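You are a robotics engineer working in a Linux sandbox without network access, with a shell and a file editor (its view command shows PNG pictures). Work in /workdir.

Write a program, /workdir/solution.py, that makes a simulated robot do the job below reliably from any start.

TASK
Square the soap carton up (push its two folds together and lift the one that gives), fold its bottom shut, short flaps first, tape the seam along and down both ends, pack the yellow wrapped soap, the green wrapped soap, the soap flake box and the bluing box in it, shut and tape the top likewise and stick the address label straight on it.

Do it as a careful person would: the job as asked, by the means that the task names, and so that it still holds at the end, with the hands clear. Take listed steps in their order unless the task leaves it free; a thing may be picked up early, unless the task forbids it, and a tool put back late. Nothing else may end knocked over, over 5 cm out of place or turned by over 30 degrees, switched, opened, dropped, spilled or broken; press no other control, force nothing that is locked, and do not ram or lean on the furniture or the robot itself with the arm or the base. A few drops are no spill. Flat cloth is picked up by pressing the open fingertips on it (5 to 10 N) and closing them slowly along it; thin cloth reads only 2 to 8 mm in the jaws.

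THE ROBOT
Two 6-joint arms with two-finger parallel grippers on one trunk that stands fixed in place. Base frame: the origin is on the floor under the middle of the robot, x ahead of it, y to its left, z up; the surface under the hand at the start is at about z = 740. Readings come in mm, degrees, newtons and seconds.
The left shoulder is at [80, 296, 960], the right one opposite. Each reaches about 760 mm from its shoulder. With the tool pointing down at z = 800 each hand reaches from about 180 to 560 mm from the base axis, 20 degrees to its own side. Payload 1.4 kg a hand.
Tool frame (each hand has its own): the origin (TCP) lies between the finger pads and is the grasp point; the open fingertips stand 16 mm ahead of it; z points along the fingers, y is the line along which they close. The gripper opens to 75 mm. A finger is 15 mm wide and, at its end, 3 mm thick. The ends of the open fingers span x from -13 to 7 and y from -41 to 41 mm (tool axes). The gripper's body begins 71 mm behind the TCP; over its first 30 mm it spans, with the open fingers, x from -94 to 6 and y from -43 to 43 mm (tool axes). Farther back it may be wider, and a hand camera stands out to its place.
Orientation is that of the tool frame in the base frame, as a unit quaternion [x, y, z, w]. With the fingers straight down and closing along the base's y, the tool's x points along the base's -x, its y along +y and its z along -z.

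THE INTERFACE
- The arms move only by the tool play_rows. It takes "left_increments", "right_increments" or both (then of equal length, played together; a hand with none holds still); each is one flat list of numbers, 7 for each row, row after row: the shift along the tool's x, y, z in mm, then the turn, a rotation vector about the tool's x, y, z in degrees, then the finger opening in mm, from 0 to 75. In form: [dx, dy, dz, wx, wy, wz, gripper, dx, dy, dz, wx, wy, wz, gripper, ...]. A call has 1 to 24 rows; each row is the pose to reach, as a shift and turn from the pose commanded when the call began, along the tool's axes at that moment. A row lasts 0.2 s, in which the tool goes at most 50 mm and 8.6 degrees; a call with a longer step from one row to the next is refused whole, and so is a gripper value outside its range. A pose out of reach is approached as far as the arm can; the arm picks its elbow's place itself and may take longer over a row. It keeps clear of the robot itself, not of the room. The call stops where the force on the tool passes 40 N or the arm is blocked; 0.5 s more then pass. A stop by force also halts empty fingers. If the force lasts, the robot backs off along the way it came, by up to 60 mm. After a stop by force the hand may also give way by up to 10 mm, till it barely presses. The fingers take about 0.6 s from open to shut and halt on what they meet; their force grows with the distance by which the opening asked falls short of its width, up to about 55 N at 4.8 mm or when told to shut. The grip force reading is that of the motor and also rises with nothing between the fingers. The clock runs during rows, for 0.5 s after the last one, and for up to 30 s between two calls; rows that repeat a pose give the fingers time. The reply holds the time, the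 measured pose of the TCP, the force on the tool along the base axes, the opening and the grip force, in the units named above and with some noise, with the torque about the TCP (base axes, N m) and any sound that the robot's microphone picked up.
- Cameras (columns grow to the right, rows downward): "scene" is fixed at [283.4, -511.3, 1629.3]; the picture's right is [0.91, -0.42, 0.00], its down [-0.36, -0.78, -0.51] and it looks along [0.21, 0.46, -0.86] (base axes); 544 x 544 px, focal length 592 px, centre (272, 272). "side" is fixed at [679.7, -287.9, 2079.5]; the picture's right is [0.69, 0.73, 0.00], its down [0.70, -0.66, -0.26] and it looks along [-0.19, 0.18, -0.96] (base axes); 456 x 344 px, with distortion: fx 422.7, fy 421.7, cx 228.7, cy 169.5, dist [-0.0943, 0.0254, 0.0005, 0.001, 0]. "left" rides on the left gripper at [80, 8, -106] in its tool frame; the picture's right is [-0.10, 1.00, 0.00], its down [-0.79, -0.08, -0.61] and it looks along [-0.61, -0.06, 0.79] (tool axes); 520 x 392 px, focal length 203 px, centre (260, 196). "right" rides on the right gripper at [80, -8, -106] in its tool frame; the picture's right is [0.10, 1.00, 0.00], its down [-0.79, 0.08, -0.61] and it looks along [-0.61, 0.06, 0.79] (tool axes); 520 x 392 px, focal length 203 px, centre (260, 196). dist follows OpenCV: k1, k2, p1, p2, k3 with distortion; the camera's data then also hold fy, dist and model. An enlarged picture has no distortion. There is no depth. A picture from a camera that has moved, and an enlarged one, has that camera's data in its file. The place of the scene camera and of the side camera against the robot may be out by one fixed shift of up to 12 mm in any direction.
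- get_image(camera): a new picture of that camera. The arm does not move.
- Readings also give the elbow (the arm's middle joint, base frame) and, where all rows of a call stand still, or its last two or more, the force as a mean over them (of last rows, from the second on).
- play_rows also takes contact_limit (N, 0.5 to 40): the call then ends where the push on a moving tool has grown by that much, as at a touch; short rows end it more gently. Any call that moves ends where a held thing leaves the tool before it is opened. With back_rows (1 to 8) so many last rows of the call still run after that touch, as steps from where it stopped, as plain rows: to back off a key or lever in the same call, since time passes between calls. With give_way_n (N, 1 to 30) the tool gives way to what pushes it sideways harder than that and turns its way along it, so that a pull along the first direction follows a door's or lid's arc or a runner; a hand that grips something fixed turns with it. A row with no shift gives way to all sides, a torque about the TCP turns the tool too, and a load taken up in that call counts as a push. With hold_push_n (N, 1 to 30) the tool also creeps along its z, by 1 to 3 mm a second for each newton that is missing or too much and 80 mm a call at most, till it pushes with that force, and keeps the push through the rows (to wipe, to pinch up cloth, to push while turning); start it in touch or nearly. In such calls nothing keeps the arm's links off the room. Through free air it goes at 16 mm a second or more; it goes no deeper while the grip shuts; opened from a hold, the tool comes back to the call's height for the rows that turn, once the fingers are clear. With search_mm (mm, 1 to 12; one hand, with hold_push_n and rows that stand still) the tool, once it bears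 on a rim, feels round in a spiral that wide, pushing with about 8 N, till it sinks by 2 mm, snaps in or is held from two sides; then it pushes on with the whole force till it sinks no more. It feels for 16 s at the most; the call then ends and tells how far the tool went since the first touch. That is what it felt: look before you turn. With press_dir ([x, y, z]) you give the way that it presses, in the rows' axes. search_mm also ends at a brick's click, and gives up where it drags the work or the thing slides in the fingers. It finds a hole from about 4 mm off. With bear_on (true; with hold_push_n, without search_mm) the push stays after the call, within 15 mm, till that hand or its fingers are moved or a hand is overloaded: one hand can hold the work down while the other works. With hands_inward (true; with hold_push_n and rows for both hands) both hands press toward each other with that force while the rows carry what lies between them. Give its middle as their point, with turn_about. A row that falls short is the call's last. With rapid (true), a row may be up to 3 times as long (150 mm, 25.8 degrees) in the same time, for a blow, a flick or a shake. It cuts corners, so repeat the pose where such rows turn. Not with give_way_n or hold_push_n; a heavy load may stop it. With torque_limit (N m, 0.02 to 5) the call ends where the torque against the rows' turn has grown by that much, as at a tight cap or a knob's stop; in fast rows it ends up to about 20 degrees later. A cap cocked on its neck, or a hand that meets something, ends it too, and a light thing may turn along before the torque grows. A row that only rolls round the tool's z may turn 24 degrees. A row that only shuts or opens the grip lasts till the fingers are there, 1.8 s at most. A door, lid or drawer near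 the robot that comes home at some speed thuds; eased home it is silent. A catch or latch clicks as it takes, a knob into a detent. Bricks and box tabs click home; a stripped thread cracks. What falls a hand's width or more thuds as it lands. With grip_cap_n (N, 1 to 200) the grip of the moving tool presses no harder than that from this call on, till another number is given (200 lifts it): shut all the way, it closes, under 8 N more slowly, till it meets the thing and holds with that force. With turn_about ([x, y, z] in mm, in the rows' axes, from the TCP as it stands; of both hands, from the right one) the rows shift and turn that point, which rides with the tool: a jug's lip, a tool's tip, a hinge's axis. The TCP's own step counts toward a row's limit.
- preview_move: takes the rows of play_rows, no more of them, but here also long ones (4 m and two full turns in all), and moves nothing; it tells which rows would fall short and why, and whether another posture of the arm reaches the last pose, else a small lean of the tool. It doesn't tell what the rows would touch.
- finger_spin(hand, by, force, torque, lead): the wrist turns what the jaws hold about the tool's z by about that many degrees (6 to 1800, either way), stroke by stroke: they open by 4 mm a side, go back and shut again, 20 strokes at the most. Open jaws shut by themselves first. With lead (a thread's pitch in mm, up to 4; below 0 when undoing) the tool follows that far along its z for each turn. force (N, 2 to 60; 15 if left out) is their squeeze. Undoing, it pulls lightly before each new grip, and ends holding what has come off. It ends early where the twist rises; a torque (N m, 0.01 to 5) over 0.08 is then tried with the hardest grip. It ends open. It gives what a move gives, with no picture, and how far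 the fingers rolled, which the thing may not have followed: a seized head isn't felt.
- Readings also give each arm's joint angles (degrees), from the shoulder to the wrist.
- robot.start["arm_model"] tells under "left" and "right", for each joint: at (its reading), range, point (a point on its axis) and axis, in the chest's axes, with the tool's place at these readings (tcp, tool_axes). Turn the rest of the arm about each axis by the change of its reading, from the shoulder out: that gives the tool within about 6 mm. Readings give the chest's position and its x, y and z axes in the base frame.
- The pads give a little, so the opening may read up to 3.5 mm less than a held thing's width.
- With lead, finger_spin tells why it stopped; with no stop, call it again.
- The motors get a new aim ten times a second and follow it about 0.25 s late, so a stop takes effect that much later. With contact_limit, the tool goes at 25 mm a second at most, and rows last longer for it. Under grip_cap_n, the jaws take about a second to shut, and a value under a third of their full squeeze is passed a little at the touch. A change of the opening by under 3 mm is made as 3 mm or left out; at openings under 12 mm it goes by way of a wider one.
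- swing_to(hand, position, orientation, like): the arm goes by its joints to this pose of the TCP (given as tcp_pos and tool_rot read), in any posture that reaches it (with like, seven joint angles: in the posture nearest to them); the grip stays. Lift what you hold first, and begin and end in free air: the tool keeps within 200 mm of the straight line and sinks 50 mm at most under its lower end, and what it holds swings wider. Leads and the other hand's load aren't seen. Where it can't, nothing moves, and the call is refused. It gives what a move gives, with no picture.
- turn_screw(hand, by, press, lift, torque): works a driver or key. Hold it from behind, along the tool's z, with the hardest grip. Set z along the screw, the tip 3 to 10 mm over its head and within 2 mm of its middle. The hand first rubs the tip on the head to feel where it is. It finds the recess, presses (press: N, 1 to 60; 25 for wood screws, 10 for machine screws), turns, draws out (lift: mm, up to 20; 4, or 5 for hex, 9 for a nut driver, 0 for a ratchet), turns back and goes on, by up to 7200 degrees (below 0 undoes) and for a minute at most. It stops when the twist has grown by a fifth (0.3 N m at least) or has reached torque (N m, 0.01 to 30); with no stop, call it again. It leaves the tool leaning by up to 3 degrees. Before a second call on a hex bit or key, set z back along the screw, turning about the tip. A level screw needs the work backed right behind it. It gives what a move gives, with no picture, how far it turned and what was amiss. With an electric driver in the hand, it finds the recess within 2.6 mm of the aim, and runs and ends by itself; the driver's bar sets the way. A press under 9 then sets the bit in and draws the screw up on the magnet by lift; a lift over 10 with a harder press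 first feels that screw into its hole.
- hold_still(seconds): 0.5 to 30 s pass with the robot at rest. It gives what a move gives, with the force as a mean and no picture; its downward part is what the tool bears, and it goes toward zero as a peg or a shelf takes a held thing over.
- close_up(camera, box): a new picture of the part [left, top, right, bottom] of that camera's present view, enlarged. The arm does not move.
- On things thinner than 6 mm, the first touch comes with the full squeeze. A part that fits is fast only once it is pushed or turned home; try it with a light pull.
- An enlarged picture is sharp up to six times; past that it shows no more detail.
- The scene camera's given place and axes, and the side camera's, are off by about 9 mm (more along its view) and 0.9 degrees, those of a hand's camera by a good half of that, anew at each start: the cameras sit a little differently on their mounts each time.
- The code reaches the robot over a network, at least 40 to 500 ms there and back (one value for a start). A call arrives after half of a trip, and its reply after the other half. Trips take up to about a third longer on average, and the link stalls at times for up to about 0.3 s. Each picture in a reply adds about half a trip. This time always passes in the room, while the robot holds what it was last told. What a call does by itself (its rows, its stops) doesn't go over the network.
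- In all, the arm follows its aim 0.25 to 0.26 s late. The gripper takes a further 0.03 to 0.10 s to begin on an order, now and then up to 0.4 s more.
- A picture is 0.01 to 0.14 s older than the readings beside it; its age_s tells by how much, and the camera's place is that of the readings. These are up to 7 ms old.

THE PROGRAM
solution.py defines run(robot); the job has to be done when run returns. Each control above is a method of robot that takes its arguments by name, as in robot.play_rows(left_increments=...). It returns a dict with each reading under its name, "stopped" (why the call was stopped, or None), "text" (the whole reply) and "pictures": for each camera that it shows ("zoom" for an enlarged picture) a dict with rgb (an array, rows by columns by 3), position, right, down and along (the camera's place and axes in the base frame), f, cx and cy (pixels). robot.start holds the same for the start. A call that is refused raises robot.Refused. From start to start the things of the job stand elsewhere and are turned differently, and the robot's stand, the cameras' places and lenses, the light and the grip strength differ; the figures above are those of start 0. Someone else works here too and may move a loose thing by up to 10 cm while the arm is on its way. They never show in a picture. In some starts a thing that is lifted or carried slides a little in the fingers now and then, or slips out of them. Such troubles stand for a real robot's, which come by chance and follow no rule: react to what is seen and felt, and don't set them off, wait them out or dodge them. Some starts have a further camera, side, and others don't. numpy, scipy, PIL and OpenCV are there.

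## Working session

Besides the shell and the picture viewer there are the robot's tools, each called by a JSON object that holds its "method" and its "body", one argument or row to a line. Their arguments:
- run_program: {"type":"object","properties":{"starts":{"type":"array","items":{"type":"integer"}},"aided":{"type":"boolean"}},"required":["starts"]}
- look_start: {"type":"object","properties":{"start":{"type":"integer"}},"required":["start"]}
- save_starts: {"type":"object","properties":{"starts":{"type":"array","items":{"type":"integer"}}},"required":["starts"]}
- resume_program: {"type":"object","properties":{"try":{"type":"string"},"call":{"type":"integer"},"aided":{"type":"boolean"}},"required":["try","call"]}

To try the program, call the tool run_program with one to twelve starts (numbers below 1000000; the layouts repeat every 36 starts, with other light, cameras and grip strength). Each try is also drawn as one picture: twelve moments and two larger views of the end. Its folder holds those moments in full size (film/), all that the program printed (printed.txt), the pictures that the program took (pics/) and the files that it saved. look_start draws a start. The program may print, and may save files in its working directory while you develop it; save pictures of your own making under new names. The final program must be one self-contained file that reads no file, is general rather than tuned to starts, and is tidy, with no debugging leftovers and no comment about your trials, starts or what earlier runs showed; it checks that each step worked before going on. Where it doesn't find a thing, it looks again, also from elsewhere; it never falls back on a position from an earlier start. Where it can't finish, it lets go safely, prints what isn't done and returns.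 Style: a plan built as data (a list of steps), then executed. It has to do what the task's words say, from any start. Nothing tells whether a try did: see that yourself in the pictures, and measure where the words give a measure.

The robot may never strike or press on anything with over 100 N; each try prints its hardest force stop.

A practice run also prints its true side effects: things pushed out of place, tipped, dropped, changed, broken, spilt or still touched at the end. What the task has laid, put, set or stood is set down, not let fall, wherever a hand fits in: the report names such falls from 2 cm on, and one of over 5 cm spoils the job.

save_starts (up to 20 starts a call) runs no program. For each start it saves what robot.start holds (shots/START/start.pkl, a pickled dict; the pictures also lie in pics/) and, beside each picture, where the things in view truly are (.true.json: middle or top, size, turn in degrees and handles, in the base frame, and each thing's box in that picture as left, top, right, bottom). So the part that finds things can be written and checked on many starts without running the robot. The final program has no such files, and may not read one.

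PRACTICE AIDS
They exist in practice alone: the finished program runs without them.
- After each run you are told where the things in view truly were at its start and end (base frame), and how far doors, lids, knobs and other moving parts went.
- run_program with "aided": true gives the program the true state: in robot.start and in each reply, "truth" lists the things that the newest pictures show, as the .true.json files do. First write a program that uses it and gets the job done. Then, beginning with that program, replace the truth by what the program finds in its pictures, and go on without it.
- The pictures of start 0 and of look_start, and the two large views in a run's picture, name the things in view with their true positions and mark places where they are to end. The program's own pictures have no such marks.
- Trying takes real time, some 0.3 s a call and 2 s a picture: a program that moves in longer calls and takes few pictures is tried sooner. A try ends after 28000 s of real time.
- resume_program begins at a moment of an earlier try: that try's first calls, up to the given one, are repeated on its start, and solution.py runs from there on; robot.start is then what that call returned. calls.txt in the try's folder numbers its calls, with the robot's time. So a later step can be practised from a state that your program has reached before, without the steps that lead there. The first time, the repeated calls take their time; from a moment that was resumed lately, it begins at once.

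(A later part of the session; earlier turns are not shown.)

```bash
cd /workdir && cat src/a_base.py src/b_shape.py
```

```text
import functools
import math

import cv2
import numpy as np
from scipy.spatial.distance import cdist
from scipy.spatial.transform import Rotation

HANDS = ("left", "right")
OTHER = {"left": "right", "right": "left"}
TABLE = 740.0


# ---------------------------------------------------------------- geometry

def vec(*values):
    return np.array(values, float)


def unit(v):
    return np.asarray(v, float) / np.linalg.norm(v)


def turn(rotvec):
    """Rotation matrix of a rotation vector in degrees."""
    return cv2.Rodrigues(np.radians(np.asarray(rotvec, float)))[0]


def turn_of(matrix):
    return np.degrees(Rotation.from_matrix(matrix).as_rotvec())


def cos(angle):
    return math.cos(math.radians(angle))


def sin(angle):
    return math.sin(math.radians(angle))


def rx(a):
    return np.array([[1, 0, 0], [0, cos(a), -sin(a)], [0, sin(a), cos(a)]])


def ry(a):
    return np.array([[cos(a), 0, sin(a)], [0, 1, 0], [-sin(a), 0, cos(a)]])


def rz(a):
    return np.array([[cos(a), -sin(a), 0], [sin(a), cos(a), 0], [0, 0, 1]])


def heading(v):
    return math.degrees(math.atan2(v[1], v[0]))


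def wrap(angle, period=360.0):
    return (angle + period / 2) % period - period / 2


def tool_axes(z, x):
    """Tool frame with the fingers along z and its x as near to x as can be."""
    z = unit(z)
    x = unit(np.asarray(x, float) - z * np.dot(z, x))
    return np.column_stack([x, np.cross(z, x), z])


DOWN = ry(180)
UP = vec(0, 0, 1)


class Pose:
    """A place p and axes R; pose @ pose chains, pose(points) maps points."""

    def __init__(self, p=(0, 0, 0), R=np.eye(3)):
        self.p, self.R = np.array(p, float), np.array(R, float)

    def __matmul__(self, other):
        return Pose(self(other.p), self.R @ other.R)

    def __call__(self, points):
        return np.asarray(points, float) @ self.R.T + self.p

    def inv(self):
        return Pose(-self.R.T @ self.p, self.R.T)

    def shifted(self, shift):
        return Pose(self.p + shift, self.R)

    def towards(self, other, share):
        twist = turn_of(self.R.T @ other.R)
        return Pose(self.p + share * (other.p - self.p), self.R @ turn(share * twist))

    def gap(self, other):
        return np.linalg.norm(other.p - self.p), np.linalg.norm(turn_of(self.R.T @ other.R))


# ---------------------------------------------------------------- the arms

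SIDE = {"left": -1, "right": 1}
SAFE_RANGE = np.array([[-100, 120], [-60, 110], [32, 168], [-86, 86], [5, 175], [-116, 116.0]])
UPPER_ARM, FOREARM, WRIST = vec(0, 0, 264), vec(-60, 0, 245), vec(0, 0, 73.9)
WRIST_TO_TCP = vec(44, 0, 166.4)


def arm_base(hand):
    return vec(60, -300 * SIDE[hand], 960)


def arm_frames(hand, q):
    """Frames of upper arm, forearm, wrist link and tool for six joint angles."""
    s = SIDE[hand]
    upper = Pose(arm_base(hand), rz(s * q[0])) @ Pose((20, 0, 0), ry(q[1]))
    fore = upper @ Pose(UPPER_ARM, ry(q[2]))
    wrist = fore @ Pose(FOREARM, ry(q[3]))
    tool = wrist @ Pose(WRIST, rx(s * (q[4] - 90)) @ rz(s * q[5])) @ Pose(WRIST_TO_TCP)
    return upper, fore, wrist, tool


def forward(hand, q):
    return arm_frames(hand, q)[-1]


def inverse(hand, pose):
    """Joint angles for a tool pose; too far away, the elbow angle comes out too small."""
    s = SIDE[hand]
    centre = pose(-WRIST_TO_TCP) - arm_base(hand)
    yaw = heading(centre)
    local = rz(-yaw) @ pose.R
    lean = math.degrees(math.asin(min(1, max(-1, -local[1, 2]))))
    pitch = wrap(heading(local[[2, 0], 2]) - 135) + 135
    roll = heading(((ry(pitch) @ rx(lean)).T @ local)[:, 0])
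    out = math.hypot(centre[0], centre[1]) - 20 - WRIST[2] * sin(pitch)
    up = centre[2] - WRIST[2] * cos(pitch)
    a, b = UPPER_ARM[2], math.hypot(FOREARM[0], FOREARM[2])
    bend_cos = (out ** 2 + up ** 2 - a * a - b * b) / (2 * a * b)
    bend = math.degrees(math.acos(min(1, max(-1, bend_cos))))
    shoulder = heading((up, out)) - heading((a + b * cos(bend), b * sin(bend)))
    elbow = bend + heading((FOREARM[2], -FOREARM[0])) - 100 * max(0.0, bend_cos - 1)
    return vec(s * yaw, shoulder, elbow, pitch - shoulder - elbow, 90 + s * lean, s * roll)


def sag(q):
    """How far the joints give under the arm's own weight, beyond their readings."""
    pitch = q[1] + q[2] + q[3]
    hang = 0.9 * sin(pitch) * cos(q[4] - 90) + 0.5 * sin(pitch) - 0.22 * cos(pitch)
    lean = 0.5 * cos(pitch) * -sin(q[4] - 90)
    fore = 3.2 * sin(q[1] + q[2] - 14) + hang
    upper = 8.0 * sin(q[1]) + fore
    return vec(0, 0.04 * upper, 0.04 * fore, 0.45 * hang + 0.14 * np.tanh(hang / 0.05),
               0.45 * lean + 0.14 * np.tanh(lean / 0.05), 0)


FRICTION = vec(0.22, 0.52, 0.55, 0.38, 0.45, 0.42)
STIFFNESS = vec(80, 80, 80, 10, 10, 10)
TIP = vec(0, 0, 15)


def pushing(hand, pose, force, point=TIP):
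    """The pose to command so that the soft arm stands at pose, exerting force at a tool point."""
    q = inverse(hand, pose)
    slopes = np.array([forward(hand, q + d)(point) - forward(hand, q - d)(point) for d in 0.5 * np.eye(6)])
    torques = np.degrees(slopes) @ np.asarray(force, float) / 1000
    return forward(hand, q + np.degrees(torques / STIFFNESS))

# ---------------------------------------------------------------- shapes and clearance

class Block:
    """A block: the pose of its middle and its size along that pose's axes."""

    def __init__(self, pose, size):
        self.pose, self.size = pose, np.array(size, float)

    def corners(self):
        return self.pose(self.size / 2 * np.array([(x, y, z) for x in (-1, 1) for y in (-1, 1) for z in (-1, 1)]))


FINGER_SECTIONS = ((12.5, 3, -9), (5, 4, -16), (-4, 6, -25), (-14, 8, -34), (-25, 13, -45), (-38, 19, -60), (-54, 26, -94))
FINGER_BALLS = np.array([[x, thick - r, z, r] for z, thick, back in FINGER_SECTIONS for r in [max(3.5, thick / 2)]
                         for x in np.linspace(8 - r, back + r, 2 + int((8 - back) / (2 * r + 12)))])
BODY_BALLS = np.array([[x, y, -75, 14] for x in (-80, -55, -30, -5) for y in (-30, 0, 30)]
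                      + [[-44, 0, z, 31] for z in (-105, -135, -170)]
                      + [[-80, 0, -100, 15], [88, 0, -121, 19]] + [[x, 0, -122, 6] for x in range(0, 70, 11)], float)
WRIST_BALLS = np.array([[0, 0, 0, 38], [0, 0, 40, 34], [-50, 0, 74, 34], [0, 0, 74, 34]], float)
ARM_BALLS = np.array([[-60, 0, z, 36] for z in (60, 110, 160, 205)] + [[0, 0, 0, 48]], float)


def placed(pose, balls):
    return np.column_stack([pose(balls[:, :3]), balls[:, 3]])


@functools.lru_cache(maxsize=None)
def gripper_balls(opening):
    finger = FINGER_BALLS + (0, opening / 2, 0, 0)
    return np.vstack([np.stack([finger, finger * (1, -1, 1, 1)], 1).reshape(-1, 4), BODY_BALLS])


def hand_balls(hand, pose, opening, q):
    """Balls (centre, radius) that cover fingers, gripper, camera and forearm; the fingertips come first."""
    _, fore, wrist, _ = arm_frames(hand, q)
    return np.vstack([placed(pose, gripper_balls(opening)), placed(wrist, WRIST_BALLS), placed(fore, ARM_BALLS)])


def clearances(balls, blocks):
    """For each ball, its distance from the nearest of the blocks."""
    places, axes, sizes = (np.array(v) for v in zip(*[(b.pose.p, b.pose.R, b.size) for b in blocks]))
    excess = np.abs((balls[:, :3] - places[:, None]) @ axes) - sizes[:, None] / 2
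    return (np.sqrt((np.maximum(excess, 0) ** 2).sum(2)) + np.minimum(excess.max(2), 0)).min(0) - balls[:, 3]


def balls_apart(a, b):
    return (cdist(a[:, :3], b[:, :3]) - b[:, 3]).min(1) - a[:, 3]


ROBOT = [Block(Pose((45, 0, 825)), (250, 880, 66)), Block(Pose((-30, 0, 1200)), (70, 70, 700)),
         Block(Pose((65, 300, 930)), (100, 100, 150)), Block(Pose((65, -300, 930)), (100, 100, 150))]
TABLE_TOP = Block(Pose((600, 0, TABLE - 50)), (800, 2000, 100))
```

```bash
cd /workdir && cat src/d_rig.py src/e_plan.py
```

```text
# ---------------------------------------------------------------- moving

class Trouble(Exception):
    """A step did not work out."""


def in_steps(start, goals, step, spin):
    """Rows of poses, by hand, through the goals, no more than step mm and spin degrees apart."""
    rows = []
    for goal in goals:
        far, turned = np.max([start[h].gap(goal[h]) for h in goal], axis=0)
        count = max(1, int(np.ceil(max(far / step, turned / spin) - 1e-6)))
        rows += [{h: start[h].towards(goal[h], (i + 1) / count) for h in goal} for i in range(count)]
        start = goal
    return rows


class Rig:
    """The robot in true coordinates: corrects readings and commands by the calibration."""

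    def __init__(self, robot):
        self.robot, self.reply = robot, robot.start
        self.offsets = {h: np.zeros(6) for h in HANDS}
        self.scene_shift = np.zeros(6)
        self.told = {h: self.read(h) for h in HANDS}
        self.aim = {h: self.pose(h) for h in HANDS}
        self.lead = {h: np.zeros(6) for h in HANDS}
        self.led = {h: inverse(h, self.aim[h]) for h in HANDS}
        self.grip = {h: float(np.clip(round(self.opening(h)), 0, 75)) for h in HANDS}
        self.nominal_mounts = {h: Pose((80, -8 * SIDE[h], -106), tool_axes(
            (-0.6097, 0.0597 * SIDE[h], 0.7902), (0.0974 * SIDE[h], 0.9953, 0))) for h in HANDS}
        self.mounts = dict(self.nominal_mounts)
        self.held = {h: np.zeros((0, 4)) for h in HANDS}

    def read(self, hand):
        return Pose(self.reply[hand + "_tcp_pos"], Rotation.from_quat(self.reply[hand + "_tool_rot"]).as_matrix())

    def opening(self, hand):
        return self.reply[hand + "_opening"]

    def force(self, hand):
        return np.array(self.reply.get(hand + "_mean force", self.reply[hand + "_ft_force"]), float)

    def to_true(self, hand, pose):
        q = inverse(hand, pose)
        return forward(hand, q + sag(q) + self.offsets[hand])

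    def pose(self, hand):
        return self.to_true(hand, self.read(hand))

    def room(self, hand, pose):
        """Degrees that the joints have left to their ends at this pose."""
        q = inverse(hand, pose) - self.offsets[hand]
        return min((q - SAFE_RANGE[:, 0]).min(), (SAFE_RANGE[:, 1] - q).min())

    def adopt(self, calibration):
        self.offsets, self.mounts = calibration["offsets"], calibration["mounts"]
        self.scene_shift = calibration["scene"]
        self.aim = {h: forward(h, self.led[h] + self.offsets[h]) for h in HANDS}

    def look(self, camera, box=None):
        if box is None:
            picture = self.robot.get_image(camera=camera)["pictures"][camera]
        else:
            picture = self.robot.close_up(camera=camera, box=[int(v) for v in box])["pictures"]["zoom"]
        view = View(picture, camera)
        if camera == "scene":
            view.pose = nudged(view.told, self.scene_shift)
            return view
        tool = view.told @ self.nominal_mounts[camera].inv()
        view.joints = inverse(camera, tool)
        view.tool = self.to_true(camera, tool)
        view.pose = view.tool @ self.mounts[camera]
        if box is None:
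            for outline in GRIPPER_OUTLINE:
                cv2.fillPoly(view.free, [np.array(outline)], 0)
        return view

    def command(self, hand, pose):
        """The pose to ask for, with the joints led on by as much as their friction holds them back."""
        q = inverse(hand, pose) - self.offsets[hand]
        self.lead[hand] = np.clip(self.lead[hand] + 2.5 * (q - self.led[hand]), -FRICTION, FRICTION)
        self.led[hand] = q
        return forward(hand, np.clip(q - sag(q) + self.lead[hand], SAFE_RANGE[:, 0], SAFE_RANGE[:, 1]))

    def follow(self, paths, grips=None, step=35.0, spin=7.0, rest=0, **options):
        """Leads one or both hands through lists of poses in step; returns why it stopped, or None."""
        grips = {h: float((grips or {}).get(h, self.grip[h])) for h in paths}
        goals = [{h: path[min(k, len(path) - 1)] for h, path in paths.items()}
                 for k in range(max(len(path) for path in paths.values()))]
        goals = in_steps(self.aim, goals, step, spin)
        rows = in_steps(self.told, [{h: self.command(h, goal[h]) for h in paths} for goal in goals], 49.5, 8.5)
        rows += [rows[-1]] * rest
        self.grip.update(grips)
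        for first in range(0, len(rows), 24):
            chunk, increments = rows[first:first + 24], {}
            for h in paths:
                shifts = [self.told[h].inv() @ row[h] for row in chunk]
                increments[h + "_increments"] = [float(v) for s in shifts for v in (*s.p, *turn_of(s.R), grips[h])]
            self.reply = self.robot.play_rows(**increments, **options)
            stopped = self.reply["stopped"] or next((k for k in self.reply if "out of reach" in k), None)
            if stopped: log('STOP', [l for l in self.reply["text"].split(chr(10)) if not l.startswith(('left_', 'right_', 'chest', 'time')) and 'allow a turn' not in l])  # DEV
            for h in paths:
                self.told[h] = self.read(h) if stopped else chunk[-1][h]
                self.aim[h] = self.pose(h) if stopped else goals[-1][h]
            if stopped:
                return stopped
        return None

    def go(self, hand, *poses, grip=None, **options):
        return self.follow({hand: poses}, None if grip is None else {hand: grip}, **options)

    def joint_path(self, hand, goal, start=None):
        """Poses on the way to a goal along a straight line in joint space."""
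        a, b = inverse(hand, start or self.aim[hand]), inverse(hand, goal)
        count = int(np.abs(b - a).max() / 3) + 1
        fine = [forward(hand, a + (b - a) * i / count) for i in range(count + 1)]
        path = [fine[0]]
        for pose, after in zip(fine[1:], fine[2:]):
            far, turned = path[-1].gap(after)
            if far > 44 or turned > 7.8:
                path.append(pose)
        return path[1:] + [goal]

    def set_grip(self, hand, grip, rest=3, **options):
        return self.go(hand, self.aim[hand], grip=grip, rest=rest, **options)

    def settle(self, hand, goal, within=1.5, tries=3):
        """Moves the command on until the hand itself stands at the goal."""
        for _ in range(tries):
            at = self.pose(hand)
            far, turned = at.gap(goal)
            if far < within and turned < within:
                break
            aim = self.aim[hand]
            self.go(hand, Pose(aim.p + 0.9 * (goal.p - at.p), turn(0.9 * turn_of(goal.R @ at.R.T)) @ aim.R), rest=1)


SURVEY = {"left": [(12, 5, 104, 66, 90, 10), (12, 8, 100, 62, 112, -55), (40, -2, 108, 62, 116, -80),
                   (20, 22, 80, 48, 80, -75), (8, 8, 116, 42, 56, 40), (20, 18, 86, 76, 72, 85)],
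          "right": [(6, 5, 104, 66, 90, 5), (-12, 8, 100, 62, 112, -62), (14, -2, 108, 62, 118, -100),
                    (20, 22, 80, 48, 80, -75), (8, 8, 116, 42, 56, 40), (20, 18, 86, 76, 72, 85)]}


def survey(rig):
    """Both hands look at the table from several postures; calibrates from these views."""
    views = []
    for k in range(6):
        rig.follow({h: rig.joint_path(h, forward(h, SURVEY[h][k])) for h in HANDS}, {h: 75 for h in HANDS},
                   step=45, spin=8, rest=2)
        views += [rig.look(h) for h in HANDS]
        if k == 1:
            views.append(rig.look("scene"))
    calibration = calibrate(views, rig.nominal_mounts)
    rig.adopt(calibration)
    return views, calibration

# ---------------------------------------------------------------- choosing postures

class Stance:
    """Poses of one or both hands at one moment, with the work that their tips may touch."""

    def __init__(self, poses, work=(), openings=None, held=()):
        self.poses, self.work, self.openings, self.held = poses, list(work), openings or {}, held


COMFORT = vec(10, 10, 14, 10, 10, 12)


def strain(rig, stance, obstacles):
    """How far joints and clearances fall short of what is comfortable; all zero if they don't."""
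    parts, bodies = [], []
    for hand, pose in stance.poses.items():
        q, opening = inverse(hand, pose), stance.openings.get(hand, 0)
        parts.append(1.5 * (COMFORT - np.minimum(q - SAFE_RANGE[:, 0], SAFE_RANGE[:, 1] - q)))
        bodies.append(hand_balls(hand, pose, opening, q))
        behind_tips = np.linalg.norm(gripper_balls(opening)[:, [0, 2]] - (0, 15), axis=1)
        wanted = np.r_[np.clip(0.2 * behind_tips - 3, -3, 12), np.full(9, 15)]
        parts.append(wanted - clearances(bodies[-1], stance.work + [TABLE_TOP]))
        parts.append(14 - clearances(bodies[-1], obstacles + ROBOT))
    if len(stance.held):
        parts.append(10 - clearances(stance.held, obstacles + ROBOT))
        bodies[-1] = np.vstack([bodies[-1], stance.held])
    if len(bodies) == 2:
        parts.append(25 - balls_apart(*bodies))
    return np.maximum(np.concatenate(parts), 0)


def minimise(residuals, x, rounds=14, longest=1.5):
    """Damped Gauss-Newton steps on the sum of squares; gives the numbers and their residuals."""
    now, damping = residuals(x), 1.0
    for _ in range(rounds):
        slopes = np.array([residuals(x + d) - now for d in 0.02 * np.eye(len(x))]).T / 0.02
        for _ in range(5):
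            step = np.linalg.solve(slopes.T @ slopes + damping * np.eye(len(x)), -slopes.T @ now)
            step *= min(1.0, longest / (np.abs(step).max() + 1e-9))
            after = residuals(x + step)
            if after @ after < now @ now:
                break
            damping, longest = 5 * damping, 0.6 * np.abs(step).max()
        else:
            break
        gain, x, now, damping = now @ now - after @ after, x + step, after, damping / 3
        if gain < 0.3 + 0.01 * (now @ now):
            break
    return x, now


def tune(rig, stances_of, usual, leeway, obstacles=(), starts=()):
    """The numbers near the usual ones for which all stances are comfortable, and the worst strain left."""
    usual, leeway, best = np.array(usual, float), np.array(leeway, float), None

    def residuals(x):
        return np.concatenate([2 * x] + [strain(rig, s, list(obstacles)) for s in stances_of(usual + leeway * x)])

    for first in (usual, *starts):
        x, left = minimise(residuals, (np.array(first) - usual) / leeway)
        if best is None or left @ left < best[0]:
            best = left @ left, usual + leeway * x, left[len(x):].max()
        if best[2] < 3:
            break
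    return best[1:]


def leaning(frame, toward, left, spin):
    """Fingers down in a frame, the hand spun about them and then leant along its x and y."""
    return frame.R @ turn((-left, toward, 0)) @ rz(spin) @ DOWN


# ---------------------------------------------------------------- ways through free air

class Space:
    """Tells which joint angles of one arm keep clear of blocks and of the other arm."""

    def __init__(self, rig, hand, blocks, other, opening, held):
        self.hand, self.blocks, self.other = hand, list(blocks) + ROBOT + [TABLE_TOP], other
        self.opening, self.held = opening, held
        self.low, self.high = (SAFE_RANGE + rig.offsets[hand][:, None] + (2, -2)).T
        self.ends = []

    def balls(self, q):
        pose = forward(self.hand, q)
        return np.vstack([hand_balls(self.hand, pose, self.opening, q), placed(pose, self.held)])

    def room(self, q):
        balls = self.balls(q)
        return min(clearances(balls, self.blocks).min(), balls_apart(balls, self.other).min() - 8)

    def free(self, q):
        """Well clear, or near an end of the way and no closer to things than that end is."""
        return self.room(q) >= min([22] + [room - 1.5 + 0.7 * np.abs(q - end).max() for end, room in self.ends])

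    def open_between(self, a, b):
        count = int(np.abs((b - a) * JOINT_REACH).sum() / 14) + 2
        return all(self.free(a + (b - a) * share) for share in (0.5 + 0.618 * np.arange(count)) % 1)

    def way(self, start, goal):
        """Joint angles from start to goal, by way of as few and as near postures as can be found."""
        self.ends = [(q, self.room(q)) for q in (start, goal)]
        if self.open_between(start, goal):
            return [start, goal]
        random = np.random.default_rng(0)
        trees = [[start]], [[goal]]
        for k in range(1500):
            mine, theirs = trees[k % 2], trees[1 - k % 2]
            stem = mine[random.integers(len(mine))]
            spread = random.choice([4, 10, 20]) * vec(0.7, 0.7, 0.7, 1.2, 1.2, 1.5)
            share = random.choice([0, 0.3, 0.5])
            q = np.clip(stem[-1] + share * (theirs[0][0] - stem[-1]) + random.normal(0, spread), self.low, self.high)
            if self.free(q) and self.open_between(stem[-1], q):
                mine.append(stem + [q])
                for branch in sorted(theirs, key=lambda b: np.abs(b[-1] - q).sum())[:2]:
                    if self.open_between(q, branch[-1]):
                        return self.shortened((mine[-1] + branch[::-1])[::1 - 2 * (k % 2)])
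        raise Trouble(f"no free way for the {self.hand} hand")

    def shortened(self, way):
        for _ in range(3):
            for i in range(len(way) - 2, 0, -1):
                if self.open_between(way[i - 1], way[i + 1]):
                    del way[i]
                    continue
                nearer = 0.6 * way[i] + 0.2 * (way[i - 1] + way[i + 1])
                if self.free(nearer) and all(self.open_between(nearer, way[j]) for j in (i - 1, i + 1)):
                    way[i] = nearer
        return way


JOINT_REACH = vec(6, 6, 5, 4, 3, 2)


def row_joints(hand, way, step):
    """Joint angles along a way, one row of motion apart."""
    rows = [way[0]]
    for a, b in zip(way, way[1:]):
        count = int(np.abs(b - a).max() / 0.8) + 1
        fine = [a + (b - a) * (i + 1) / count for i in range(count)]
        for q in fine[:-1]:
            far, turned = forward(hand, rows[-1]).gap(forward(hand, q))
            if far > 0.8 * step or turned > step / 7:
                rows.append(q)
        rows.append(b)
    return rows


def travel(rig, goals, blocks, grips=None, step=44.0, rest=0):
    """Takes one or both hands through free air to their goals, together where that is safe."""
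    grips = grips or {}
    at = {h: inverse(h, rig.pose(h) if h not in goals else rig.aim[h]) for h in HANDS}
    spaces = {h: Space(rig, h, blocks, None, max(rig.grip[h], grips.get(h, 0)), rig.held[h]) for h in HANDS}
    ends = {h: inverse(h, goal) for h, goal in goals.items()}
    order = sorted(goals, key=lambda h: -balls_apart(spaces[h].balls(ends[h]), spaces[OTHER[h]].balls(at[OTHER[h]])).min())
    rows = {}
    for hand in order:
        if rig.room(hand, goals[hand]) < -2:
            raise Trouble(f"out of reach for the {hand} hand")
        spaces[hand].other = spaces[OTHER[hand]].balls(at[OTHER[hand]])
        rows[hand] = row_joints(hand, spaces[hand].way(at[hand], ends[hand]), step)
        at[hand] = ends[hand]
    if len(order) == 2:
        first, second = order
        for wait in range(0, len(rows[first]) + 3, 3):
            later = rows[second][:1] * wait + rows[second]
            pairs = [(rows[first][min(k, len(rows[first]) - 1)], q) for k, q in enumerate(later + later[-1:] * len(rows[first]))]
            if all(balls_apart(spaces[first].balls(a), spaces[second].balls(b)).min() > 25 for a, b in pairs):
                break
        rows[second] = later
    stopped = rig.follow({h: [forward(h, q) for q in rows[h][1:]] for h in rows}, grips, step=49, spin=8.4, rest=rest)
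    if stopped:
        raise Trouble(f"stopped on the way: {stopped}")
```

```bash
cd /workdir && cat src/f_carton.py src/g_gun.py dev/dbg.py; cat mk last dev/lib.py
```

```text
# ---------------------------------------------------------------- the carton

BOARD, FLAP = 3.5, 86.0
HALF_LENGTH, HALF_WIDTH, SHORT_HINGE, LONG_HINGE = 121.75, 86.75, 47.0, 50.5
FLAPS = {"left": (0, 1), "right": (0, -1), "far": (1, 0), "near": (-1, 0)}


def flap_frame(box, flap, angle):
    """Frame on the hinge of an upper flap: x out of its outer face, z up the flap. box is the frame
    of the standing carton: in the middle of its walls, y along the seam to the left, z up."""
    x, y = FLAPS[flap]
    return box @ Pose((x * HALF_WIDTH, y * HALF_LENGTH, LONG_HINGE if x else SHORT_HINGE),
                      rz(heading((x, y))) @ ry(-angle))


def carton_blocks(box, angles, solid=True):
    """The standing carton as blocks: its walls down to the table, and the upper flaps at these angles."""
    depth = box.p[2] - TABLE
    blocks = [Block(flap_frame(box, f, a) @ Pose((0, 0, FLAP / 2)), (BOARD, 233 if FLAPS[f][0] else 163, FLAP))
              for f, a in angles.items()]
    if solid:
        return blocks + [Block(box @ Pose((0, 0, (SHORT_HINGE - depth) / 2)), (177, 247, SHORT_HINGE + depth))]
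    return blocks + [Block(flap_frame(box, f, 0) @ Pose((0, 0, -(depth + 50) / 2)),
                           (BOARD, 247 if FLAPS[f][0] else 177, depth + 50)) for f in FLAPS]


def fingertip(axes, normal, opening=0.0, side=0):
    """The point of a fingertip, in the tool frame, that meets a face with this outward normal."""
    return vec(0.5, side * (opening / 2 + 1), 13.5) - vec(6.5, 1.5, 2.5) * np.tanh(3 * axes.T @ normal)


def touching(axes, point, normal, gap=0.0, opening=0.0, side=0):
    return Pose(point + gap * normal - axes @ fingertip(axes, normal, opening, side), axes)


def on_flap(box, flap, angle, radius, along, axes, gap=0.0, opening=0.0, side=0):
    """The hand with a fingertip on the outer face of a flap; along counts toward the box's x or y."""
    frame = flap_frame(box, flap, angle)
    point = frame((BOARD / 2, 0, radius)) + along * box.R[:, 1 if FLAPS[flap][0] else 0]
    return touching(axes, point, frame.R[:, 0], gap, opening, side)


def flap_push(box, flap, angle, radius):
    """The force that a flap takes, this far from its hinge, on its way to being shut."""
    moment = (290 if FLAPS[flap][0] else 205) * min(1.0, 0.1 + angle / 60)
    return -moment / radius * flap_frame(box, flap, angle).R[:, 0]


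def blend(x, at, knots):
    """Numbers between rows of x, which hold at the knots."""
    return np.array([np.interp(at, knots, column) for column in np.reshape(x, (len(knots), -1)).T])

# ---------------------------------------------------------------- the tape gun

# Its frame: origin in the roller, x from the handle toward the roller, z up as it lies on the table.
ROLLER, ROLL, HANDLE_Y, GUN_WEIGHT, GUN_MIDDLE = 12.0, vec(-106, 58, 0), 36.0, 4.5, vec(-125, 50, 0)
GUN_BALLS = np.array([[0, 0, z, 12] for z in (-17, 0, 17)] + [[-11, 20, z, 6] for z in (-20, 0, 20)]
                     + [[ROLL[0] + 40 * cos(a), ROLL[1] + 40 * sin(a), z, 16] for a in range(0, 360, 40) for z in (-14, 14)]
                     + [[x, HANDLE_Y, z, 13] for x in (-180, -215, -250, -284) for z in (-13, 13)]
                     + [[x, 8, -24, 6] for x in (-30, -60, -90)], float)


def gun_grasp(back, tilt, flipped):
    """The hand on the handle, in the gun's frame; flipped, its camera looks from over the roll."""
    return Pose((-back, HANDLE_Y, -4), ry(-tilt) @ DOWN @ rz(180 * flipped))


def gun_at(box, along, height, rise):
    """The gun over the seam: roller at this place against the carton's top, handle raised by rise."""
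    x = vec(0, -cos(rise), -sin(rise))
    return box @ Pose((0, along, LONG_HINGE + BOARD / 2 + height), np.column_stack([x, np.cross((-1, 0, 0), x), (-1, 0, 0)]))

# ---- dev helpers
import pickle, time
np.set_printoptions(linewidth=200, suppress=True, precision=1)
LOG = open('log.txt', 'w')
REC = []
import atexit; atexit.register(lambda: REC and pickle.dump(REC, open('rec.pkl', 'wb')))
def log(*a): print(*a, file=LOG, flush=True)
def st(rig, tag=''):
    for h in HANDS:
        P = rig.pose(h); Aim = rig.aim[h]
        log(' ', tag, h[0], 't=%.0f' % rig.reply['time_s'], 'p', P.p, 'err', P.p - Aim.p, turn_of(P.R @ Aim.R.T), 'F', rig.force(h), 'op', rig.opening(h), 'room %.0f' % rig.room(h, Aim), rig.reply['stopped'] or '')
def truth(rig, cam='scene', tag='', quiet=False):
    D = things(rig.robot.get_image(camera=cam))
    if not quiet:
        c = D.get('soap carton', {})
        log('TRUTH', tag, c.get('centre'), c.get('yaw'), c.get('tilt'), {''.join(w[0] for w in k.split()) if 'flap' in k else k: t['now'] for k, t in sorted(D.items()) if 'now' in t})
    return D
def zoom(rig, X, size, cam='scene'):
    v = View(rig.robot.start['pictures'][cam], cam) if cam in rig.robot.start.get('pictures', {}) else rig.look(cam)
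    u = v.project(X); r = size / 2 * v.f / np.linalg.norm(np.array(X) - v.pose.p); h, w = v.rgb.shape[:2]
    r = min(r, min(h, w) / 2); u = np.clip(u, r, [w - r, h - r])
    return rig.robot.close_up(camera=cam, box=[int(x) for x in (u[0] - r, u[1] - r, u[0] + r, u[1] + r)])
def dump(name, x): pickle.dump(x, open(name, 'wb'))
def plain(v): return dict(rgb=v.rgb, camera=v.camera, f=v.f, centre=v.centre, told=(v.told.p, v.told.R), pose=(v.pose.p, v.pose.R), free=v.free, joints=getattr(v, 'joints', None))
def unplain(d):
    v = View.__new__(View); v.__dict__.update(d); v.told = Pose(*d['told']); v.pose = Pose(*d['pose']); return v
def cal_from(x, rig):
    x = np.array(x)
    return dict(offsets={'left': x[:6], 'right': x[12:18]}, mounts={'left': nudged(rig.nominal_mounts['left'], x[6:12]), 'right': nudged(rig.nominal_mounts['right'], x[18:24])}, scene=x[24:30])
CAL={0:[-1.4, -0.46, -0.05, -1.85, -2.83, -2.9, -3.0, 1.21, -1.38, -0.13, -0.18, -0.0, 0.72, -0.78, -0.12, -3.34, 0.33, -4.19, 6.71, -1.41, -2.65, 0.43, -0.16, 0.05, -1.81, -10.08, 18.84, 0.26, 0.29, 0.59],
9:[0.38, -0.94, 0.37, -1.96, 1.23, 0.87, 6.01, 0.67, -4.61, -0.06, -0.37, -0.25, 0.19, -0.71, 0.02, -1.29, 1.16, -0.73, -0.11, 5.57, -6.93, 0.11, 0.2, 0.24, 10.43, -8.74, 1.06, -0.35, -0.16, 0.19]}
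def start_key(robot): return '%d_%d_%d' % tuple(np.round(10 * np.array(robot.start['pictures']['scene']['position']))) + '_%d' % round(10*robot.start['pictures']['scene']['f'])
def dev_rig(robot, n=None):
    import os
    rig = Rig(robot)
    if n is not None: rig.adopt(cal_from(CAL[n], rig)); return rig
    f = '/workdir/dev/cal/%s.pkl' % start_key(robot)
    if os.path.exists(f): rig.adopt(cal_from(pickle.load(open(f, 'rb')), rig)); return rig
    views, cal = survey(rig); log('calibrated', cal['good'], cal['x'][:30]); dump(f, cal['x'][:30]); dump('survey.pkl', [plain(v) for v in views])
    return rig
def things(reply):
    T = reply.get('truth') or []
    if isinstance(T, dict): T = T.get('things', T)
    D = {}
    for t in T:
        t = dict(t); name = t['name'].replace('soap carton ', '')
        if 'centre' in t: t['centre'] = np.round(MINE(t['centre']), 1).tolist()
        if name == 'wrapped soap' and name in D: name += ' 2'
        D.setdefault(name, t)
    return D
MINE = Pose((8.5, -3.3, 0), rz(0.55))
def wall_angle(D):
    a = [t['now'] if 'back' not in k else 180 - t['now'] for k, t in D.items() if k.endswith('wall')]
    return a[0] if a else None
def true_carton(rig, cams=('right', 'scene', 'left'), tag=''):
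    """frame of the front wall (x = tube axis toward top flaps, y toward left fold), on the table"""
    for cam in cams:
        D = truth(rig, cam, quiet=True)
        if 'soap carton' in D:
            c = D['soap carton']; a = wall_angle(D)
            log('  CARTON', tag, c['centre'], c['yaw'], c['tilt'], 'walls', a, {''.join(w[0] for w in k.split()): t['now'] for k, t in sorted(D.items()) if 'flap' in k and abs(t['now']) > 1})
            return Pose((*c['centre'][:2], 740), rz(c['yaw'] + 90)), a, D
    log('  CARTON not seen', tag, wall_angle(D)); return None, wall_angle(D), D
def true_box(rig, cams=('scene', 'right', 'left'), tag=''):
    """box frame: origin mid-tube, x toward the top flaps, y toward the left wall, z toward the back wall"""
    D = {}
    for cam in cams:
        for k, t in truth(rig, cam, quiet=True).items(): D.setdefault(k, t)
        K = box_of(D)
        if K is not None: break
    if K is None: log('  BOX not seen', tag); return None, D
    a = wall_angle(D)
    log('  BOX', tag, K.p, 'top', np.round(K.R[:, 0] * 100), 'left', np.round(K.R[:, 1] * 100), 'walls', a, {''.join(w[0] for w in k.split()): t['now'] for k, t in sorted(D.items()) if 'flap' in k and abs(t['now']) > 1})
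    return K, D
def box_of(D):
    us = [-np.array(t['axis']) for k, t in D.items() if k.endswith('wall')]
    sg = {'front bottom flap': 1, 'front top flap': -1, 'back bottom flap': -1, 'back top flap': 1}
    vs = [s * np.array(D[k]['axis']) for k, s in sg.items() if k in D]
    if not us or not vs: return None
    u = unit(np.mean(us, 0)); v = unit(np.mean(vs, 0)); v = unit(v - u * (u @ v)); R = np.column_stack([u, v, np.cross(u, v)])
    a = wall_angle(D); d = R @ vec(0, -cos(a), sin(a)); n = R @ vec(0, sin(a), cos(a)); w = R[:, 2]
    offs = {'soap carton': -85 * d - 1.75 * w, 'back wall': 85 * d + 1.75 * w, 'left wall': 120 * v + 1.75 * n, 'right wall': -120 * v - 1.75 * n}
    return Pose(np.mean([np.array(D[k]['centre']) - o for k, o in offs.items() if k in D], 0), R)
def best_of(options, score):
    s = [score(o) for o in options]; i = int(np.argmax(s)); log('  best', options[i], round(s[i], 1)); return options[i]
import os, glob, io
class _P(pickle.Pickler):
    def persistent_id(self, o):
        if isinstance(o, type) and globals().get(o.__name__) is o and o.__name__ not in ('Rotation',): return ('c', o.__name__)
        if o is getattr(self, 'robot', 0): return ('r',)
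class _U(pickle.Unpickler):
    def persistent_load(self, pid): return globals()[pid[1]] if pid[0] == 'c' else self.robot
def pdump(name, x, robot=0):
    with open(name, 'wb') as f:
        p = _P(f, 2); p.robot = robot; p.dump(x)
def pload(name, robot=None):
    u = _U(open(name, 'rb')); u.robot = robot; return u.load()
def checkpoint(job, name):
    rig = job.rig; rig.reply = rig.robot.hold_still(seconds=0.5); r = rig.reply
    key = '%.2f_%d_%d' % (r['time_s'], r['left_tcp_pos'][0], r['right_tcp_pos'][0])
    pdump('/workdir/dev/ck/%s.pkl' % key, (name, job), rig.robot); log('CHECKPOINT', name, 't=%.2f' % r['time_s'])
def restore(robot):
    r = robot.start
    if r['time_s'] < 1: return None, None
    def far(f):
        t, a, b = map(float, os.path.basename(f)[:-4].split('_'))
        return 5 * abs(t - r['time_s']) + abs(a - r['left_tcp_pos'][0]) + abs(b - r['right_tcp_pos'][0])
    f = min(glob.glob('/workdir/dev/ck/*.pkl'), key=far); name, job = pload(f, robot); log('RESTORED', name, f, round(far(f), 1))
    job.rig.reply = r
    if not hasattr(job.rig,'held'): job.rig.held = {h: np.zeros((0, 4)) for h in HANDS}
    return name, job
class DevJob: pass
def dev_run(robot, steps):
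    name, job = restore(robot)
    if job is None: job = DevJob(); job.rig = dev_rig(robot); job.scene = View(robot.start['pictures']['scene'], 'scene'); job.D0 = things(robot.start)
    names = [s.__name__ for s in steps]
    for s in steps[names.index(name) + 1 if name else 0:]:
        log('---', s.__name__); s(job); checkpoint(job, s.__name__)
def shot(job, X, size=420):
    v = job.scene; u = v.project(X); r = min(272, size / 2 * v.f / np.linalg.norm(np.array(X) - v.pose.p)); u = np.clip(u, r, 544 - r)
    return job.rig.robot.close_up(camera='scene', box=[int(x) for x in (u[0] - r, u[1] - r, u[0] + r, u[1] + r)])
def standing(K):
    y = K.R[:, 1] * np.sign(K.R[1, 1]); y = unit(y * (1, 1, 0)); return Pose(K.p, np.column_stack([np.cross(y, UP), y, UP]))
#!/bin/sh
cd /workdir; cat src/[a-y]_*.py dev/dbg.py "$@" > solution.py; python3 -m py_compile solution.py; date +%T
#!/bin/bash
# usage: last cols size pattern n [start]
cd /workdir; date +%T; R=$(ls -d runs/*_start${5:-*} | tail -1); echo $R; cut -c1-220 $R/log.txt | tail -${N:-60}
[ -n "$1" ] && python3 dev/tile.py $1 $2 $(ls $R/pics/*.png | grep -E "$3" | sort | tail -$4)
exit 0
import glob, os
os.chdir('/workdir/dev')
for f in sorted(glob.glob('/workdir/src/[a-y]_*.py')) + ['/workdir/dev/dbg.py']:
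    exec(compile(open(f).read(), f, 'exec'))
os.chdir('/workdir')
def log(*a): print(*a)
def save(img, name='t'): cv2.imwrite(f'/workdir/dev/{name}.png', img[..., ::-1])
def grid_of(ims, cols):
    h = max(i.shape[0] for i in ims); w = max(i.shape[1] for i in ims)
    ims = [np.pad(i, ((0, h - i.shape[0]), (0, w - i.shape[1]), (0, 0))) for i in ims]
    ims += [np.zeros_like(ims[0])] * (-len(ims) % cols)
    return np.vstack([np.hstack(ims[i:i + cols]) for i in range(0, len(ims), cols)])
class R0: offsets={h:np.zeros(6) for h in HANDS}
def why(stances,obstacles=[]):
    for i,s in enumerate(stances):
        for h,p in s.poses.items():
            q=inverse(h,p); B=hand_balls(h,p,s.openings.get(h,0),q)
            c=clearances(B,s.work+[TABLE_TOP]); d=clearances(B,list(obstacles)+ROBOT); n=len(FINGER_BALLS)*2
            print('   ',i,h[0],np.round(q).astype(int),'finger %.0f body %.0f(%d) obst %.0f(%d)'%(c[20:n].min(),c[n:].min(),c[n:].argmin(),d.min(),d.argmin()-n),'strain %.1f'%strain(R0,s,list(obstacles)).max())
```

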